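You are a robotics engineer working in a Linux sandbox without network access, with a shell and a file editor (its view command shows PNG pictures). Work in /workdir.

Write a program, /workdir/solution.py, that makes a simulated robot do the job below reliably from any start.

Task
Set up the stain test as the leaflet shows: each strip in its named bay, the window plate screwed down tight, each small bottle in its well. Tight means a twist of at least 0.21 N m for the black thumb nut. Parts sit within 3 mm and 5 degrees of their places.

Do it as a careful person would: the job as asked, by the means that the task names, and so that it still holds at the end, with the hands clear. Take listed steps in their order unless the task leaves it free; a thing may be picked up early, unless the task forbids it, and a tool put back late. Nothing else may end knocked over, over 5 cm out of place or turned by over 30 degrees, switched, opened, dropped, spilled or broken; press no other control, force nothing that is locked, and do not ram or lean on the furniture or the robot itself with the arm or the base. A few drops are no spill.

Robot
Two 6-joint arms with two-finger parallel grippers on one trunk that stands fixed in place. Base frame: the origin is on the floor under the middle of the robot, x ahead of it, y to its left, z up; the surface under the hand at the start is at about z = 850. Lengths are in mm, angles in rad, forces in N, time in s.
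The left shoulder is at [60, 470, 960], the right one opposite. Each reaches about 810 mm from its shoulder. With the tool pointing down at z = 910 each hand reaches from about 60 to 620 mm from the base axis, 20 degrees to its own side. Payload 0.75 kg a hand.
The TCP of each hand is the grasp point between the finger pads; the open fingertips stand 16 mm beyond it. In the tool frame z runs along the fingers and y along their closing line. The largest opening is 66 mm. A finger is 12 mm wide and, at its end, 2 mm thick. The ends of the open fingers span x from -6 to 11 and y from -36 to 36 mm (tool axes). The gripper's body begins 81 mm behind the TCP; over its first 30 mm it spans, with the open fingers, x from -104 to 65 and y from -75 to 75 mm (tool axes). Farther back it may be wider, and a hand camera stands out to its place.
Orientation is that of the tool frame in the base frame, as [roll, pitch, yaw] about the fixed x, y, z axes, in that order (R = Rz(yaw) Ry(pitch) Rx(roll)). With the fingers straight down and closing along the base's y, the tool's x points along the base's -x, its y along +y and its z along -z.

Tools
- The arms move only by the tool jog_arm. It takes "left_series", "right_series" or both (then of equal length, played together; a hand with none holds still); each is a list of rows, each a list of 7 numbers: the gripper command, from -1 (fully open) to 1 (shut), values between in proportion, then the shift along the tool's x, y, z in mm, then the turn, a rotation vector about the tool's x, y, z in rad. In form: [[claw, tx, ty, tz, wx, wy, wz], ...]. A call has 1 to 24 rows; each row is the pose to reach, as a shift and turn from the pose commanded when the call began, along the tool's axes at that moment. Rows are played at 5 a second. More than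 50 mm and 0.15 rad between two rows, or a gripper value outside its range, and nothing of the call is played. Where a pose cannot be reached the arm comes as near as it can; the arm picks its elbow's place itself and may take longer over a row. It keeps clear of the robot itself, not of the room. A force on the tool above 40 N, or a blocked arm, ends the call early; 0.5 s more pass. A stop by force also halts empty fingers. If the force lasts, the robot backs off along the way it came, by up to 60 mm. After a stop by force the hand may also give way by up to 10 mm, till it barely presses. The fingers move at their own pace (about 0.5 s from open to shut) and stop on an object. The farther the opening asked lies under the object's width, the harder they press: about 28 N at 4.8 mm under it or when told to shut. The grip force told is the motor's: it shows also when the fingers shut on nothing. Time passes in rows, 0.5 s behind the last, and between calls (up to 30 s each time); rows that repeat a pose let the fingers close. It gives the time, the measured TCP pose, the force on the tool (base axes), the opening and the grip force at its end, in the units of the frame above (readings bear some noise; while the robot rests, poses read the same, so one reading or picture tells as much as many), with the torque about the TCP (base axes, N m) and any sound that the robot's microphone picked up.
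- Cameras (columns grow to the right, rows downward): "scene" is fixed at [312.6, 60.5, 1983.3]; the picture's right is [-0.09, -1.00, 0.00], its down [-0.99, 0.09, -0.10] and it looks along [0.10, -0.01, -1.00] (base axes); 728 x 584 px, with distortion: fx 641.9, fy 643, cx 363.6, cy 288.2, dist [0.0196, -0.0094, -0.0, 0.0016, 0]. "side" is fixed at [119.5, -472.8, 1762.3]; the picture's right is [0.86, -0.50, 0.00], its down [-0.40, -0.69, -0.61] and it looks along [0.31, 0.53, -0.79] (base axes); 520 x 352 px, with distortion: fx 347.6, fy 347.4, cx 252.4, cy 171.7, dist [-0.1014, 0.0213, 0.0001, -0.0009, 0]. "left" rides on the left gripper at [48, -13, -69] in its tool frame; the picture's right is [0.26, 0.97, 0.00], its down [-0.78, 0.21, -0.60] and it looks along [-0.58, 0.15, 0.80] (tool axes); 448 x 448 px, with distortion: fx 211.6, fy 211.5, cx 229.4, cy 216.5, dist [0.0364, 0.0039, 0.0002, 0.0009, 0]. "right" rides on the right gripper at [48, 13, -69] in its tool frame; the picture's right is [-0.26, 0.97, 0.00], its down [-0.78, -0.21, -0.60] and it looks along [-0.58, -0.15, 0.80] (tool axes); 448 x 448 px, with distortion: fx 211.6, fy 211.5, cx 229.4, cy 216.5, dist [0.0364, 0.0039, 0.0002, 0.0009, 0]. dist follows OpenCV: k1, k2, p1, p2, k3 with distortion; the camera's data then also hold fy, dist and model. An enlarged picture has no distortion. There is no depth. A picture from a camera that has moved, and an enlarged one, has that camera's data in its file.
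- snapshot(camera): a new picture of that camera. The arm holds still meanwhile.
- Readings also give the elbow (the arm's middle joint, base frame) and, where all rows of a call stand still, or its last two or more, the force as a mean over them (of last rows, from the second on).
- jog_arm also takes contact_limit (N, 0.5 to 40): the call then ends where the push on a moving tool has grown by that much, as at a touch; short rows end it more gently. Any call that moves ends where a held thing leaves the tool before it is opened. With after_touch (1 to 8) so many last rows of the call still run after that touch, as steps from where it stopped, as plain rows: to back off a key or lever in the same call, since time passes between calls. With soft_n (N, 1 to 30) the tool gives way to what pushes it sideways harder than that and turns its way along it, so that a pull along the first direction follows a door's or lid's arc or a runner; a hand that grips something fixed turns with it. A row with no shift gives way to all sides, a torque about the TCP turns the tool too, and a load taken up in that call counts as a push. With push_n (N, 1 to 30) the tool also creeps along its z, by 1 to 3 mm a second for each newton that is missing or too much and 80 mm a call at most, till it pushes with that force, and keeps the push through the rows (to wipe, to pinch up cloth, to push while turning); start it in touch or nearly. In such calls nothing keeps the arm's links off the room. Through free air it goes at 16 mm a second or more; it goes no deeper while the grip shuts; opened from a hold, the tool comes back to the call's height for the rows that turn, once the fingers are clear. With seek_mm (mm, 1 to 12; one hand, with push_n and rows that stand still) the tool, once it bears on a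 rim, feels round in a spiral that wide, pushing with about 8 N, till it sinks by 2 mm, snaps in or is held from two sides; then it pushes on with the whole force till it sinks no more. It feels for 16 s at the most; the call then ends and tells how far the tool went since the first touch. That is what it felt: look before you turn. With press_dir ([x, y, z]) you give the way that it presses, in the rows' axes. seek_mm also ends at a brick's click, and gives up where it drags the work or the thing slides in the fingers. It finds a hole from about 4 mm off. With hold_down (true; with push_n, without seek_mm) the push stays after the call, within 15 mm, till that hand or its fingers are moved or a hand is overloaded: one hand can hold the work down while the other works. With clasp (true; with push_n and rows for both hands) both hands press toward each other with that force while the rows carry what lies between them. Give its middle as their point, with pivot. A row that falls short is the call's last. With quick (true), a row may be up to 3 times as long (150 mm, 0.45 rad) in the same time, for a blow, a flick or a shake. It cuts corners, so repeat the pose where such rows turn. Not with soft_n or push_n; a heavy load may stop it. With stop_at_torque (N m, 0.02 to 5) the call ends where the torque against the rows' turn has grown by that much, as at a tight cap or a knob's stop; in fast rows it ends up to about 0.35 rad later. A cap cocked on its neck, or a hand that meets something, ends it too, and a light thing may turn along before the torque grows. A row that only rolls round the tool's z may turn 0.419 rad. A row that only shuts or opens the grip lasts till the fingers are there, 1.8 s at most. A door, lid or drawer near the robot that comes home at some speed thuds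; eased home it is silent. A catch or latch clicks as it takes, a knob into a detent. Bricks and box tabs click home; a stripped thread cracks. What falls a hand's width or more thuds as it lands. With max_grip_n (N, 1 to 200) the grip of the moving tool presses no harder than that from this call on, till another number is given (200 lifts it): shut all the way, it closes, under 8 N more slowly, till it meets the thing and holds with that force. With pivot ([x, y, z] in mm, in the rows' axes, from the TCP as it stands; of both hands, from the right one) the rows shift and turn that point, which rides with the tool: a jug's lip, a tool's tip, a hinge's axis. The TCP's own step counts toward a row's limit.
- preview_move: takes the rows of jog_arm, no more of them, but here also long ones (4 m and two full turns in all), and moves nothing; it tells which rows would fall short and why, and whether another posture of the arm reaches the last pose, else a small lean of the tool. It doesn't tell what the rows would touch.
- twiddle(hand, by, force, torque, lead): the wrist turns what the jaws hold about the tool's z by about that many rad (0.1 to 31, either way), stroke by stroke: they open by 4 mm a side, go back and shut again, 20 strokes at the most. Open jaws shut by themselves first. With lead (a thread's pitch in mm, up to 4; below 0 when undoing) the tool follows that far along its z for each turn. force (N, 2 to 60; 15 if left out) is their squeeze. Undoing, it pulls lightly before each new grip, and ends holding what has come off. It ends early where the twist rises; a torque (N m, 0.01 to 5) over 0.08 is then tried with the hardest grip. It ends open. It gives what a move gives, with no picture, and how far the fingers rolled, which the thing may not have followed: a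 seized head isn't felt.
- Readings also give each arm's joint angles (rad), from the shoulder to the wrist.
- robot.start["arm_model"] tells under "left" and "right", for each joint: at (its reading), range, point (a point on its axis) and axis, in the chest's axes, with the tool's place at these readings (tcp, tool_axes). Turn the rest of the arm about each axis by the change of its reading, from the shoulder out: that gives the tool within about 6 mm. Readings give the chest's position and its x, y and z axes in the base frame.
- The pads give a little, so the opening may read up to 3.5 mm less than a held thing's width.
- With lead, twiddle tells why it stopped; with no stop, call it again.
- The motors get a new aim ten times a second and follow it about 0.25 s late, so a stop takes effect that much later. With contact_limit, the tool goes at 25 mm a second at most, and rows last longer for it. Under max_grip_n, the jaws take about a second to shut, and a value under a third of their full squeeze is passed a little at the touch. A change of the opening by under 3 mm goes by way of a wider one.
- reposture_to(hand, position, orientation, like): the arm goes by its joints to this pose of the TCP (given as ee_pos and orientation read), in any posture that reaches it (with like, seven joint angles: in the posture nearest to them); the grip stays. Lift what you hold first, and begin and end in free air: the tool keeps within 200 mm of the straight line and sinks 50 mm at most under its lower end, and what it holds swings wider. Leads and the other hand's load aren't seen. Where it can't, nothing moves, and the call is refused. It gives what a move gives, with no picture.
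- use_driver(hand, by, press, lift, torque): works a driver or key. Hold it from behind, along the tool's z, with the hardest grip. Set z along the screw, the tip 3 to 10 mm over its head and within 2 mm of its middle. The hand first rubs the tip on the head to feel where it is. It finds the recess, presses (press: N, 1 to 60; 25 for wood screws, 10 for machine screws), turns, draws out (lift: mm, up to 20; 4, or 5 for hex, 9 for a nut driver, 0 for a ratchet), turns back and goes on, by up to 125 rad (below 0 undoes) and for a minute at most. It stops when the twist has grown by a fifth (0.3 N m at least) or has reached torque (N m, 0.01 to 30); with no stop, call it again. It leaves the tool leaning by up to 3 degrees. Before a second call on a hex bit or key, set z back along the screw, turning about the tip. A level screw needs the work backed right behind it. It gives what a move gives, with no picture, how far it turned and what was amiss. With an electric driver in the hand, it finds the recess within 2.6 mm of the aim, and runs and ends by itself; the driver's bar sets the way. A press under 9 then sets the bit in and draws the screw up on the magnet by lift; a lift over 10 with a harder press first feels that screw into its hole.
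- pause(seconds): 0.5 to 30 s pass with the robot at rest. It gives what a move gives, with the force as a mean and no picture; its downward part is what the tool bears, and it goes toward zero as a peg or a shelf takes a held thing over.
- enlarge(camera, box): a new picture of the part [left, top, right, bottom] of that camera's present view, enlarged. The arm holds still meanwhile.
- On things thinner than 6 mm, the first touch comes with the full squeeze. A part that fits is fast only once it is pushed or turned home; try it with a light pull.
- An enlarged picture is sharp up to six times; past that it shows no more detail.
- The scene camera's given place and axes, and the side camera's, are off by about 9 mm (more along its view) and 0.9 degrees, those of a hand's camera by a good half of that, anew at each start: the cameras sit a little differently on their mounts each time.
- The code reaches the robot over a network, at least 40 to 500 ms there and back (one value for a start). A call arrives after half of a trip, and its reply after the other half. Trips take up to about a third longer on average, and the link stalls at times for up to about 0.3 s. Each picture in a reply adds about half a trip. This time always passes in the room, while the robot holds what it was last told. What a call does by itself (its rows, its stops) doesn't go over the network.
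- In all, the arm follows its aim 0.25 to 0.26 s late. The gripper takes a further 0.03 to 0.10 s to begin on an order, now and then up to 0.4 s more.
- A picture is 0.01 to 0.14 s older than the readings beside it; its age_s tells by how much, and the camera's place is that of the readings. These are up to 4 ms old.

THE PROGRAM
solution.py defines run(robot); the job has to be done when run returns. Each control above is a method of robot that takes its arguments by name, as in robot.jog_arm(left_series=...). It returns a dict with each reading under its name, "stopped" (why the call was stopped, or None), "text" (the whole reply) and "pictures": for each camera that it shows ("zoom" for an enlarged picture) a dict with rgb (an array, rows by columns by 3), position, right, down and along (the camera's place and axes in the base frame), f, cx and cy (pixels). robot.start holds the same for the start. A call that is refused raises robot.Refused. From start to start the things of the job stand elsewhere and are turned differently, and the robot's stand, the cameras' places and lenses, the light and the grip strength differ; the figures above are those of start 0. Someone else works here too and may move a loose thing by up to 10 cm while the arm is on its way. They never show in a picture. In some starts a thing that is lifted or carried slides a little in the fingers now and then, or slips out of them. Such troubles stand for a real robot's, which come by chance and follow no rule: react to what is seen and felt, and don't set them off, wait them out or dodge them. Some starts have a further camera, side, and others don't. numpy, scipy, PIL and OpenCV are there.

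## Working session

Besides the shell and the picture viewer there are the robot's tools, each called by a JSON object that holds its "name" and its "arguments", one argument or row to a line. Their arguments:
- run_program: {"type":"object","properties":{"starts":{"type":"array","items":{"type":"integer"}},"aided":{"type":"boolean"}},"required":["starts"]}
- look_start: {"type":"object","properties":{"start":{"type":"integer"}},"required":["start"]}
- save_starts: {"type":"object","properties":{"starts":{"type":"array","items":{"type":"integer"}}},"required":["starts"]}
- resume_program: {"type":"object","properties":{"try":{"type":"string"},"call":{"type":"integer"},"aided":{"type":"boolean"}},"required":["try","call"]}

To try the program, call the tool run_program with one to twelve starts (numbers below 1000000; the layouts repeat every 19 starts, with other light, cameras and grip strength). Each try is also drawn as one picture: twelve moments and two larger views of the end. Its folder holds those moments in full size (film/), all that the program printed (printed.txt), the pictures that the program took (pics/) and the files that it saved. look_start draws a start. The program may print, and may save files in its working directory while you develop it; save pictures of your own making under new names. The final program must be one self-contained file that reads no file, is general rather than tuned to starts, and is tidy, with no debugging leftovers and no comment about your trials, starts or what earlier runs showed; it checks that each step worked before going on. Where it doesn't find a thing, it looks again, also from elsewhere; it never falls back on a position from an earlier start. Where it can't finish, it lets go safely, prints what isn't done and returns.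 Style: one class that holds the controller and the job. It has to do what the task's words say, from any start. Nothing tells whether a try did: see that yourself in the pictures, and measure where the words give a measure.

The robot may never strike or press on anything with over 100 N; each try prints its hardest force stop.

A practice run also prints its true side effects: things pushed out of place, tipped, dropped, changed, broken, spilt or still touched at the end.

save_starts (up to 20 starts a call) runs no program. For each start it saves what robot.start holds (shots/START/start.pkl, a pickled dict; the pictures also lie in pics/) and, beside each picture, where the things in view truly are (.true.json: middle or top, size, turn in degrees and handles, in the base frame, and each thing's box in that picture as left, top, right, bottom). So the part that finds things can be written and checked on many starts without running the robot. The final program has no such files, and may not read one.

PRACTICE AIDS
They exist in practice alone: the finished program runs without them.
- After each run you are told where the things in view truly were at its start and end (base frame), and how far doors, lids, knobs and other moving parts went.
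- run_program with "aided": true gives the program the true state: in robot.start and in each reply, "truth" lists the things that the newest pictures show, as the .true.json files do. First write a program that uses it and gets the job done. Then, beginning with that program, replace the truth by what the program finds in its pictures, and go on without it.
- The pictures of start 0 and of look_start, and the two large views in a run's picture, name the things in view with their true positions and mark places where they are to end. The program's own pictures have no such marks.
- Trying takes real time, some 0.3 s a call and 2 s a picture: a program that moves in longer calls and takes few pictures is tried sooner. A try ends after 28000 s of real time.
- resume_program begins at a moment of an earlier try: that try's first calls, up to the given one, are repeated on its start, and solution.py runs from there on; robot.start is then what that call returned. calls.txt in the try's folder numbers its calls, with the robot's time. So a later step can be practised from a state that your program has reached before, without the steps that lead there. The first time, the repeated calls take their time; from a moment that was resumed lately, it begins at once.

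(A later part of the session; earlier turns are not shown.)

View /workdir/v/a.png

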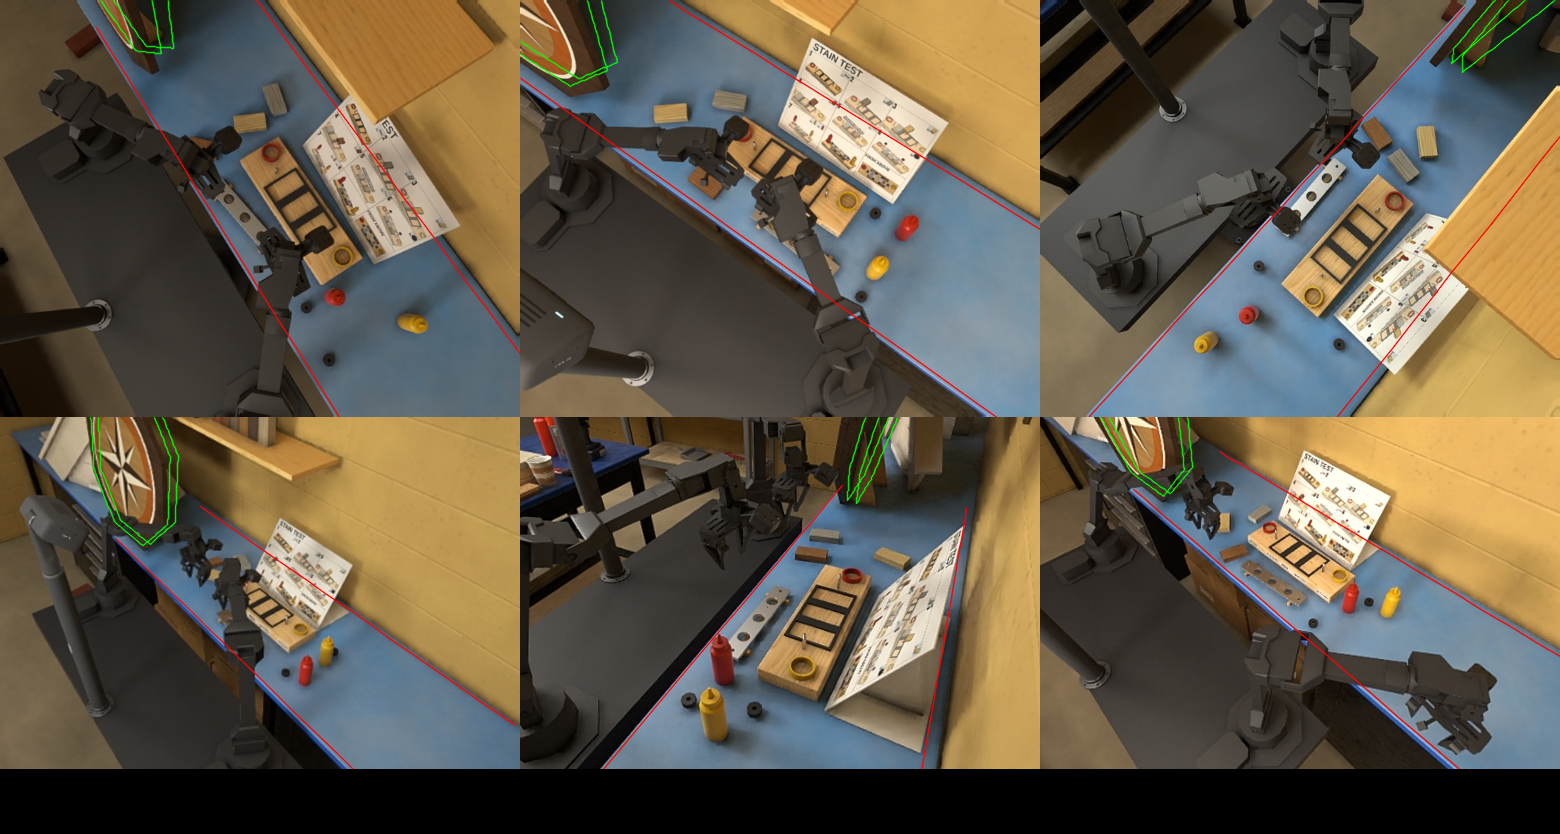

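```bash
cd /workdir && ls && cat env.sh && cat base0.py && cat e.py
```

```text
ba.py
base0.py
cams.pkl
dev.py
e.py
env.sh
fing.pkl
hand.pkl
mont.py
pics
runs
shots
solution.py
src
start0
t0.py
t1.py
t2.py
t3.py
t4.py
t5.py
t6.py
t7.py
t8.py
v
export MALLOC_MMAP_THRESHOLD_=1000000000 MALLOC_TRIM_THRESHOLD_=1000000000 OMP_NUM_THREADS=1 OPENBLAS_NUM_THREADS=1
import numpy as np, cv2, json, time, pickle
from scipy.spatial.transform import Rotation as Rot
np.set_printoptions(precision=2,suppress=True,linewidth=200)
def T_(R=None,p=None):
    T=np.eye(4)
    if R is not None: T[:3,:3]=R
    if p is not None: T[:3,3]=p
    return T
def rv(v): return Rot.from_rotvec(v).as_matrix()
def lg(R): return Rot.from_matrix(R).as_rotvec()
DOWN=np.diag([-1.,1,-1])
def tool(p,yaw=0,tilt=0):
    return T_(rv([0,0,np.radians(yaw)])@rv([0,-np.radians(tilt),0])@DOWN,p)
class X:
    def __init__(s,robot):
        s.r=robot; s.last=robot.start; s.log=[]
        s.cmd={h:s.pose(h) for h in('left','right')}
        s.g={h:1-2*min(66,s.last[h+'_gripper_width'])/66 if s.last[h+'_grasp_force']<1 else 1 for h in('left','right')}
    def pose(s,h,r=None):
        r=r or s.last
        return T_(Rot.from_euler('xyz',r[h+'_orientation']).as_matrix(),r[h+'_ee_pos'])
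    def call(s,name,**k):
        t=time.time()
        r=getattr(s.r,name)(**k)
        if 'left_ee_pos' in r: s.last=r
        s.dt=time.time()-t
        s.log.append((name,k,{a:b for a,b in r.items() if a!='pictures'},{h:s.cmd[h].copy() for h in s.cmd}))
        return r
    def go(s,h,T,g=None,step=30,rstep=0.12,hold=0,**k):
        if g is not None: s.g[h]=g
        while True:
            D=np.linalg.inv(s.cmd[h])@T
            v=np.r_[D[:3,3],lg(D[:3,:3])]
            n=max(1,int(np.ceil(max(np.linalg.norm(v[:3])/step,np.linalg.norm(v[3:])/rstep))))
            m=min(n,24-hold)
            rows=[[s.g[h]]+list(map(float,v*(i+1)/n)) for i in range(m)]
            rows+=[rows[-1]]*hold
            s.cmd[h]=s.cmd[h]@T_(rv(v[3:]*m/n),v[:3]*m/n)
            r=s.call('jog_arm',**{h+'_series':rows},**k)
            if r['stopped']: print('STOP',r['stopped'])
            if m==n or r['stopped']: return r
    def show(s,h,tag=''):
        P=s.pose(h);C=s.cmd[h];r=s.last
        print(tag,'t',r['time'],'dt %.1f'%s.dt,h,'pos',P[:3,3],'err',P[:3,3]-C[:3,3],np.degrees(lg(P[:3,:3]@C[:3,:3].T)),'F',r[h+'_force'],'M',r[h+'_moment'],'w',r[h+'_gripper_width'],r[h+'_grasp_force'],'q',r[h+'_joint angles'])
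    def save(s): pickle.dump(s.log,open('log.pkl','wb'))
SH={'left':np.array([60,470,960.]),'right':np.array([60,-470,960.])}
SG={'left':np.array([-1,1,1,-1,1,-1.]),'right':np.ones(6)}
def Rz(a): c,s=np.cos(a),np.sin(a); return np.array([[c,-s,0],[s,c,0],[0,0,1]])
def Ry(a): c,s=np.cos(a),np.sin(a); return np.array([[c,0,s],[0,1,0],[-s,0,c]])
def fk(h,q):
    a,b,c,d,e,f=q
    w=SH[h]+Rz(a)@(Ry(b)@[60,0,300]+Ry(b+c)@[0,0,300])
    R=Rz(a)@Ry(b+c)@Rz(d)@Ry(e)@Rz(f)
    return T_(R,w+199.7*R[:,2])
def ik(h,T):
    w=T[:3,3]-199.7*T[:3,2]-SH[h]
    a=np.arctan2(w[1],w[0]); r=np.hypot(w[0],w[1]); D=np.hypot(r,w[2]); L=np.hypot(60,300); o=np.arctan2(60,300)
    cb=(D*D-L*L-9e4)/(2*L*300)
    if cb>1: return None
    bend=np.arccos(cb)
    b=np.arctan2(r,w[2])-np.arctan2(300*np.sin(bend),L+300*np.cos(bend))-o; c=bend+o
    M=(Rz(a)@Ry(b+c)).T@T[:3,:3]
    return np.array([a,b,c,np.arctan2(M[1,2],M[0,2]),np.arccos(np.clip(M[2,2],-1,1)),np.arctan2(M[2,1],-M[2,0])])
def jq(r,h): return np.array(r[h+'_joint angles'])[[0,1,3,4,5,6]]*SG[h]
def proj0(p,P):
    d=np.array(P,float)-p['position']; z=d@p['along']
    return np.array([p['cx']+p['f']*(d@p['right'])/z,p['cy']+p['f']*(d@p['down'])/z])
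def zoom(x,cam,P,half):
    p=x.r.start['pictures'][cam]; u=proj0(p,P); s=half*p['f']/np.linalg.norm(p['position']-P)
    H,W=p['rgb'].shape[:2]; sx=s*W/H
    b=[max(0,u[0]-sx),max(0,u[1]-s),min(W,u[0]+sx),min(H,u[1]+s)]
    try: return x.call('enlarge',camera=cam,box=[int(v) for v in b])
    except x.r.Refused as e: print(e)
def run(robot):
    x=X(robot)
    for h,s in (('left',1),('right',-1)):
        x.go(h,tool([330,s*400,1150],0,0))
        x.go(h,tool([400,s*400,1130],-s*10,35))
        for g in (-1,-0.5,0.1,0.6,1):
            x.go(h,x.cmd[h],g=g,hold=6)
            r=x.call('snapshot',camera=h); print(h,g,x.last[h+'_gripper_width'],x.last[h+'_grasp_force'],len(x.log),{k:v for k,v in r['pictures'][h].items() if k in('f','cx','cy')})
            x.call('enlarge',camera=h,box=[114,102,344,332])
    x.save()
```

```bash
cd /workdir && cat src/a_geom.py src/b_shape.py src/c_vision.py
```

```text
from itertools import product
from types import SimpleNamespace as Record

import cv2
import numpy as np
from numpy.linalg import inv, norm
from scipy import ndimage
from scipy.spatial import ConvexHull
from scipy.spatial.transform import Rotation

# ---------------------------------------------------------------- rigid motions

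DEG = np.pi / 180
UP = np.array([0.0, 0.0, 1.0])


def frame(R=None, p=None):
    T = np.eye(4)
    if R is not None:
        T[:3, :3] = R
    if p is not None:
        T[:3, 3] = p
    return T


def rot(v):
    return cv2.Rodrigues(np.asarray(v, float))[0]


def rot_log(R):
    return Rotation.from_matrix(R).as_rotvec()


def rot_z(a):
    c, s = np.cos(a), np.sin(a)
    return np.array([[c, -s, 0], [s, c, 0], [0, 0, 1.0]])


def rot_y(a):
    c, s = np.cos(a), np.sin(a)
    return np.array([[c, 0, s], [0, 1.0, 0], [-s, 0, c]])


def skew(v):
    return np.array([[0, -v[2], v[1]], [v[2], 0, -v[0]], [-v[1], v[0], 0.0]])


def wrap(a, period=2 * np.pi):
    return (a + period / 2) % period - period / 2


def unit(v):
    v = np.asarray(v, float)
    return v / np.maximum(norm(v, axis=-1, keepdims=True), 1e-9)


def apply(T, points):
    return np.asarray(points, float) @ T[:3, :3].T + T[:3, 3]


def flat(x, y, z, yaw=0.0):
    """A level pose."""
    return frame(rot_z(yaw), [x, y, z])


def yaw_of(T):
    return np.arctan2(T[1, 0] - T[0, 1], T[0, 0] + T[1, 1])


def tilt_of(T):
    return np.arccos(np.clip(T[2, 2], -1, 1))


def shifted(T, d):
    return frame(T[:3, :3], T[:3, 3] + d)


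def motion(twist, centre):
    """The rigid motion that turns by twist[3:] about centre and shifts by twist[:3]."""
    R = rot(twist[3:])
    return frame(R, centre + twist[:3] - R @ centre)


def twist_of(D, centre):
    return np.r_[apply(D, centre) - centre, rot_log(D[:3, :3])]


def gap(A, B):
    """Shift and turn, in the common frame, that take pose A to pose B."""
    return np.r_[B[:3, 3] - A[:3, 3], rot_log(B[:3, :3] @ A[:3, :3].T)]


def blend(A, B, s):
    return motion(gap(A, B) * s, A[:3, 3]) @ A


def move_twist(source, target):
    """Matrix that restates a small twist about the point source as one about the point target."""
    M = np.eye(6)
    M[:3, 3:] = -skew(target - source)
    return M


def spread(mm, deg):
    """Covariance of a twist from standard deviations (one number or three each)."""
    return np.diag(np.r_[np.broadcast_to(mm, 3), np.broadcast_to(deg, 3) * DEG] ** 2.0)


def turned(cov, R):
    M = np.kron(np.eye(2), R)
    return M @ cov @ M.T

# ---------------------------------------------------------------- shapes of the things

COLOURS = dict(table=(88, 118, 152), wood=(215, 170, 112), black=(42, 41, 40), finger=(36, 34, 33),
               red=(165, 36, 26), yellow=(200, 158, 24), plastic=(140, 136, 124), pine=(205, 172, 108),
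               composite=(135, 84, 48), metal=(150, 142, 134), steel=(160, 135, 105), paper=(228, 220, 208))
MATERIALS = list(COLOURS)


def box_outline(x, y, size_x, size_y):
    return np.array([x, y]) + np.array([[-1, -1], [1, -1], [1, 1], [-1, 1]]) * [size_x / 2, size_y / 2]


def round_outline(x, y, radius, n=32):
    a = 2 * np.pi * np.arange(n) / n
    return np.c_[x + radius * np.cos(a), y + radius * np.sin(a)]


def prism_planes(outline, z0, z1):
    side = unit(np.roll(outline, -1, 0) - outline)
    n = np.c_[side[:, 1], -side[:, 0]]
    walls = np.c_[n, np.zeros(len(n)), -(n * outline).sum(1)]
    return np.vstack([walls, [0, 0, 1, -z1], [0, 0, -1, z0]])


def edge_rows(a, b, outward, cone, radius, step):
    """Samples along an edge: point, tangent, outward direction, cosine of its normal cone, rounding."""
    n = max(1, int(round(norm(b - a) / step)))
    points = a + (b - a) * ((np.arange(n) + 0.5) / n)[:, None]
    return np.c_[points, np.tile(np.r_[unit(b - a), unit(outward), cone, radius], (n, 1))]


def prism_edges(outline, z0, z1, bevel, step, hole=False, top_only=False):
    """Edge samples of a prism, or of a hole through one; an outline of many corners stands for a circle."""
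    count, sign, rows = len(outline), -1 if hole else 1, []
    centre, circle = outline.mean(0), count > 12
    for a, b in zip(outline, np.roll(outline, -1, 0)):
        along = unit(b - a)
        out = sign * np.array([along[1], -along[0]])
        bulge = norm(a - centre) - norm((a + b) / 2 - centre) if circle else 0
        inset = out * (bevel - sign * bulge)
        for z, up in [(z1 - bevel, 1)] + ([] if top_only else [(z0 + bevel, -1)]):
            rows.append(edge_rows(np.r_[a - inset, z], np.r_[b - inset, z], np.r_[out, up],
                                  -0.5 if top_only else 0.7, bevel, step))
    if hole or top_only or z1 - z0 < 7:
        return np.vstack(rows)
    if circle:
        uprights = [(centre, out, 0.7071, norm(outline[0] - centre)) for out in round_outline(0, 0, 1, 4)]
    else:
        half = np.cos(np.pi / count)
        outs = unit(unit(outline - np.roll(outline, 1, 0)) + unit(outline - np.roll(outline, -1, 0)))
        uprights = [(c - out * bevel / half, out, half, bevel) for c, out in zip(outline, outs)]
    rows += [edge_rows(np.r_[c, z0 + bevel + 1], np.r_[c, z1 - bevel - 1], np.r_[out, 0], cone, radius, step)
             for c, out, cone, radius in uprights]
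    return np.vstack(rows)


def prism(material, outline, z0, z1, holes=(), bevel=0.0, step=3.0, top_only=False, use_edges=True):
    edges = [prism_edges(outline, z0, z1, bevel, step, False, top_only)]
    edges += [prism_edges(h, z0, z1, 0.0, step, True, top_only) for h in holes]
    coarse = lambda o: o[::2] if len(o) > 12 else o
    corners = np.vstack([np.c_[outline, np.full(len(outline), z)] for z in (z0, z1)])
    return solid(material, prism_planes(coarse(outline), z0, z1), corners,
                 np.vstack(edges) if use_edges else np.zeros((0, 11)),
                 [prism_planes(coarse(h), z0 - 1, z1 + 1) for h in holes])


def solid(material, planes, corners, edges, holes=()):
    centre = (corners.min(0) + corners.max(0)) / 2
    return Record(material=MATERIALS.index(material), planes=planes, holes=holes, edges=edges, corners=corners,
                  centre=centre, radius=norm(corners - centre, axis=1).max())


def hull(material, corners, edges=np.zeros((0, 11))):
    corners = np.asarray(corners, float)
    return solid(material, np.unique(ConvexHull(corners).equations.round(5), axis=0), corners, edges)


def wedge(material, tip, base, step=2.0):
    """The solid between two quadrilaterals, with samples on its long edges and round its tip."""
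    tip, base = np.asarray(tip, float), np.asarray(base, float)
    middle, following = (tip.mean(0) + base.mean(0)) / 2, [1, 2, 3, 0]
    faces = unit(np.cross(base[following] - tip, tip[following] - base))
    faces *= np.sign((faces * (tip - middle)).sum(1))[:, None]
    end = unit(np.cross(tip[2] - tip[0], tip[3] - tip[1]))
    end *= np.sign(end @ (tip[0] - middle))
    edges = [(tip[i], base[i], faces[i], faces[i - 1]) for i in range(4)]
    edges += [(tip[i], tip[following[i]], faces[i], end) for i in range(4)]
    rows = [edge_rows(a, b, m + n, unit(m + n) @ m, 0.0, step) for a, b, m, n in edges]
    return hull(material, np.vstack([tip, base]), np.vstack(rows))

# ---------------------------------------------------------------- fitting shapes to pictures


def make_view(picture):
    """A pinhole view of a picture; pose takes camera axes (right, down, along) to the base frame."""
    rgb, f = np.ascontiguousarray(picture["rgb"]), float(picture["f"])
    cx, cy = float(picture["cx"]), float(picture["cy"])
    if picture.get("dist") is not None:
        K = np.array([[f, 0, cx], [0, picture.get("fy", f), cy], [0, 0, 1]])
        maps = cv2.initUndistortRectifyMap(K, np.asarray(picture["dist"], float), None,
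                                           np.array([[f, 0, cx], [0, f, cy], [0, 0, 1]]), rgb.shape[1::-1], cv2.CV_32F)
        rgb = cv2.remap(rgb, *maps, cv2.INTER_CUBIC, borderMode=cv2.BORDER_REPLICATE)
    axes = np.array([picture["right"], picture["down"], picture["along"]], float).T
    u, _, vt = np.linalg.svd(axes)
    return Record(rgb=rgb, smooth=cv2.GaussianBlur(rgb.astype(np.float32), (0, 0), 0.8), f=f,
                  centre=np.array([cx, cy]), size=np.array(rgb.shape[1::-1]), pose=frame(u @ vt, picture["position"]))


def project(view, points):
    local = apply(inv(view.pose), points)
    return view.centre + view.f * local[..., :2] / np.maximum(local[..., 2:], 1e-3), local[..., 2]


def rays(view, pixels):
    xy = (np.asarray(pixels, float) - view.centre) / view.f
    return unit(np.concatenate([xy, np.ones_like(xy[..., :1])], -1)) @ view.pose[:3, :3].T


def on_level(view, pixels, z):
    d, origin = rays(view, pixels), view.pose[:3, 3]
    return origin + d * (z - origin[2]) / np.minimum(d[..., 2:], -1e-3)


def in_view(view, pixels, margin=0):
    return ((pixels >= margin) & (pixels <= view.size - 1 - margin)).all(-1)


def sample(image, pixels):
    pixels = np.asarray(pixels, np.float32)
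    grid = pixels.reshape(len(pixels), -1, 2)
    values = cv2.remap(image, grid, None, cv2.INTER_LINEAR, borderMode=cv2.BORDER_REPLICATE)
    return values.reshape(pixels.shape[:-1] + image.shape[2:])


def span_inside(planes, origin, directions):
    """Where rays enter and leave a convex body."""
    rate = directions @ planes[:, :3].T
    t = -(planes[:, :3] @ origin + planes[:, 3]) / np.where(np.abs(rate) < 1e-9, 1e-9, rate)
    entering = rate <= -1e-9
    return np.where(entering, t, -np.inf).max(1), np.where(entering, np.inf, t).min(1)


def cast(bodies, origin, directions):
    """First hit of each ray among bodies (pairs of shape and pose): distance, material and body number."""
    depth = np.full(len(directions), np.inf)
    material, owner = np.zeros(len(directions), int), np.full(len(directions), -1)
    for number, (shape, pose) in enumerate(bodies):
        o, d = apply(inv(pose), origin), directions @ pose[:3, :3]
        for part in shape:
            to = part.centre - o
            near = np.flatnonzero(to @ to - np.maximum(d @ to, 0) ** 2 < part.radius ** 2)
            enter, leave = span_inside(part.planes, o, d[near])
            for hole in part.holes:
                start, end = span_inside(hole, o, d[near])
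                enter = np.where((start <= enter) & (enter < end), end, enter)
            hit = (enter < leave) & (enter > 0) & (enter < depth[near])
            depth[near[hit]], material[near[hit]], owner[near[hit]] = enter[hit], part.material, number
    return depth, material, owner


def contrast_table():
    """For each pair of materials the change of colour that marks their border (zero: no usable border)."""
    table = np.zeros((len(MATERIALS), len(MATERIALS), 3))
    for (i, a), (j, b) in product(enumerate(MATERIALS), repeat=2):
        ca, cb = np.array(COLOURS[a], float), np.array(COLOURS[b], float)
        dark = [m in ("black", "finger") for m in (a, b)]
        if i == j or all(dark) or "steel" in (a, b):
            continue
        if any(dark):
            table[i, j] = unit(ca - cb)
        elif norm(unit(ca) - unit(cb)) > 0.13:
            table[i, j] = 1.6 * unit(unit(ca) - unit(cb))
    return table


CONTRAST = contrast_table()
METAL, FINGER, STEEL = (MATERIALS.index(m) for m in ("metal", "finger", "steel"))


def outline_samples(view, bodies, others, limit=700):
    """The points of the bodies' outlines that the view shows, each with its normal and colour change."""
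    origin, rows, kinds = view.pose[:3, 3], [], []
    for number, (shape, pose) in enumerate(bodies):
        R = pose[:3, :3]
        for part in shape:
            e = part.edges
            rows.append(np.c_[apply(pose, e[:, :3]), e[:, 3:6] @ R.T, e[:, 6:9] @ R.T, e[:, 9:], np.arange(len(e))])
            kinds += [(number, part.material)] * len(e)
    e, kinds = np.vstack(rows), np.array(kinds)
    sight = e[:, :3] - origin
    across = np.cross(e[:, 3:6], unit(sight))
    normal = unit(across)
    facing = (normal * e[:, 6:9]).sum(1)
    crease = e[:, 9] < 0
    sideways = e[:, 6:9] - np.outer(np.ones(len(e)), bodies[0][1][:3, 2]) * (e[:, 6:9] @ bodies[0][1][:3, 2])[:, None]
    normal *= np.sign(np.where(crease, (normal * sideways).sum(1), facing))[:, None]
    distance = norm(sight, axis=1)
    lean = np.clip(e[:, 10] / np.maximum(distance * norm(across, axis=1), 1e-6), 0, 0.9)[:, None]
    inward = unit(sight - e[:, 3:6] * (sight * e[:, 3:6]).sum(1)[:, None])
    normal = normal * np.sqrt(1 - lean ** 2) - inward * lean
    points = e[:, :3] + normal * e[:, 10:11]
    pixels, depth = project(view, points)
    keep = np.flatnonzero((np.abs(facing) > e[:, 9]) & (depth > 15) & in_view(view, pixels, 4)
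                          & (norm(across, axis=1) > 0.25))
    keep = keep[np.linspace(0, len(keep) - 1, min(len(keep), 2 * limit)).astype(int)]
    points, normal, kinds, distance = points[keep], normal[keep], kinds[keep], distance[keep]
    side = np.maximum(0.6 + 0.5 * np.minimum(e[keep, 10], 2), 2.0 * distance / view.f)[:, None] * normal
    everything, n = list(bodies) + list(others), len(points)
    probes = np.vstack([points - side, points + side, points + 2.5 * side, points - 2.0 * side])
    reach, material, owner = cast(everything, origin, unit(probes - origin))
    inner, outer = material[:n], material[n:2 * n]
    metal = (inner == METAL) | (outer == METAL)
    colour = CONTRAST[inner, outer]
    good = (owner[:n] == kinds[:, 0]) & (inner == kinds[:, 1]) & (reach[:n] > distance - 25)
    good &= (norm(colour, axis=1) > 0) | (metal & (outer != STEEL))
    good &= (reach[n:2 * n] > distance - 6) & (material[2 * n:3 * n] == outer) & (material[3 * n:] == inner)
    good &= (outer != FINGER) | (inner == FINGER)
    good = np.flatnonzero(good)
    good = good[np.linspace(0, len(good) - 1, min(len(good), limit)).astype(int)]
    return Record(points=points[good], normals=normal[good], colour=colour[good], metal=metal[good],
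                  index=keep[good])


def image_normals(view, points, normals):
    pixels, depth = project(view, points)
    n = normals @ view.pose[:3, :3]
    return pixels, unit(n[:, :2]), view.f / np.maximum(depth * norm(n[:, :2], axis=1), 1e-3)


def edge_response(change, samples):
    """How well changes of colour (samples by places by 3) fit the border expected at each sample."""
    return np.where(samples.metal[:, None], 0.8 * norm(change, axis=-1), np.einsum("nkc,nc->nk", change, samples.colour))


def find_edges(view, samples, D, reach):
    """Distance in pixels from each sample, moved by D, to its edge in the picture, and that edge's strength."""
    points, normals = apply(D, samples.points), samples.normals @ D[:3, :3].T
    pixels, across, scale = image_normals(view, points, normals)
    steps = np.arange(-int(reach) - 3, int(reach) + 4)
    line = pixels[:, None] + steps[None, :, None] * across[:, None]
    beside = 1.2 * across[:, None, ::-1] * [1, -1]
    profile = sum(sample(view.smooth, line + k * beside) for k in (-1, 0, 1)) / 3
    response = edge_response((profile[:, :-2] - profile[:, 2:]) / 2, samples)
    left, mid, right = response[:, :-2], response[:, 1:-1], response[:, 2:]
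    offsets = steps[2:-2]
    merit = np.where((mid >= left) & (mid > right), np.sqrt(np.maximum(mid, 0)), 0) * np.exp(-0.7 * (offsets / reach) ** 2)
    rows, best = np.arange(len(points)), merit.argmax(1)
    l, m, r = left[rows, best], mid[rows, best], right[rows, best]
    offset = offsets[best] + np.clip(0.5 * (l - r) / np.minimum(l - 2 * m + r, -1e-6), -0.5, 0.5)
    strength = np.where((merit[rows, best] > 0) & in_view(view, pixels, 3), m, 0)
    return offset, strength, points, normals * scale[:, None]


def best_shifts(view, samples, reach, count):
    """The picture shifts, up to reach pixels, at which the outline meets the most edges."""
    pick = np.linspace(0, len(samples.points) - 1, min(len(samples.points), 220)).astype(int)
    few = Record(colour=samples.colour[pick], metal=samples.metal[pick])
    pixels, across, _ = image_normals(view, samples.points[pick], samples.normals[pick])
    step = max(1.5, reach / 16)
    soft = cv2.GaussianBlur(view.smooth, (0, 0), 0.7 * step)
    axis = np.arange(-int(reach / step), int(reach / step) + 1) * step
    shifts = np.stack(np.meshgrid(axis, axis), -1).reshape(-1, 2)
    at, probe = pixels[:, None] + shifts, 1.3 * step * across[:, None]
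    response = edge_response(sample(soft, at - probe) - sample(soft, at + probe), few)
    score = (np.clip(response / 45, -0.3, 1) * in_view(view, at)).mean(0) - 0.04 * (shifts ** 2).sum(1) / reach ** 2
    score = score.reshape(len(axis), -1)
    peaks = np.flatnonzero(score == ndimage.maximum_filter(score, 5))
    return shifts[peaks[np.argsort(-score.ravel()[peaks])][:count]]


def refine(views, samples, twist, centre, prior, reaches):
    """Robust Gauss-Newton steps on the twist; returns it with the information that the edges gave."""
    information, found, total = np.zeros((6, 6)), 0.0, 0
    for reach in reaches:
        D = motion(twist, centre)
        J, offset, strength = [], [], []
        for view, s in zip(views, samples):
            if len(s.points):
                o, m, points, normals = find_edges(view, s, D, reach)
                J.append(np.c_[normals, np.cross(points - centre - twist[:3], normals)])
                offset.append(o)
                strength.append(m)
        J, offset, strength = np.vstack(J), np.concatenate(offset), np.concatenate(strength)
        trust = np.clip((strength - 1.2) / 5, 0, 1) / (0.25 + len(J) / 60)
        step = np.zeros(6)
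        for width in np.array([1.0, 0.6, 0.4, 0.3]) * max(reach, 2.5):
            weight = trust / (1 + ((offset - J @ step) / width) ** 2) ** 2 * min(1, (4 / reach) ** 2)
            information = J.T @ (J * weight[:, None])
            step = np.linalg.solve(information + prior, J.T @ (weight * offset) - prior @ twist)
        twist = twist + step
        found, total = ((strength > 2.0) / (1 + ((offset - J @ step) / 1.3) ** 4)).sum(), len(J)
    return Record(twist=twist, information=information, count=found, share=found / max(total, 1))


def fit(views, bodies, others, centre, cov, tries=3):
    """The rigid motion D of the bodies, about centre and within cov, that best explains the views.

    share is the part of the expected outline that was found, information what the edges tell of the twist."""
    centre, prior = np.asarray(centre, float), inv(cov)
    moved = lambda D: [(shape, D @ pose) for shape, pose in bodies]

    def samples_at(twist):
        D, sets = motion(twist, centre), []
        for view in views:
            s = outline_samples(view, moved(D), others)
            s.points, s.normals = apply(inv(D), s.points), s.normals @ D[:3, :3]
            sets.append(s)
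        return sets

    best = Record(twist=np.zeros(6), information=np.zeros((6, 6)), count=0.0, share=0.0, merit=-np.inf)
    first = samples_at(best.twist)
    view, s = max(zip(views, first), key=lambda pair: len(pair[1].points))
    if len(s.points) >= 8:
        middle = s.points.mean(0)
        J = view.f / project(view, middle)[1] * view.pose[:3, :2].T @ move_twist(centre, middle)[:3]
        seen = J @ cov @ J.T + 0.25 * np.eye(2)
        reach = float(np.clip(3 * np.sqrt(np.linalg.eigvalsh(seen)[-1]), 4, 0.3 * view.size[0]))
        for shift in best_shifts(view, s, reach, tries):
            twist = cov @ J.T @ np.linalg.solve(seen, shift)
            for reaches in ([min(12, 3 + reach / 3), min(8, 3 + reach / 6)], [6, 4], [3, 3]):
                sets = samples_at(twist)
                if sum(len(s.points) for s in sets) < 8:
                    break
                result = refine(views, sets, twist, centre, prior, reaches)
                twist = result.twist
            else:
                result.merit = result.share * min(1, result.count / 30) - 0.004 * twist @ prior @ twist
                best = max(best, result, key=lambda r: r.merit)
                if best.merit > 0.8:
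                    break
    best.D, best.cov = motion(best.twist, centre), inv(best.information + prior)
    return best
```

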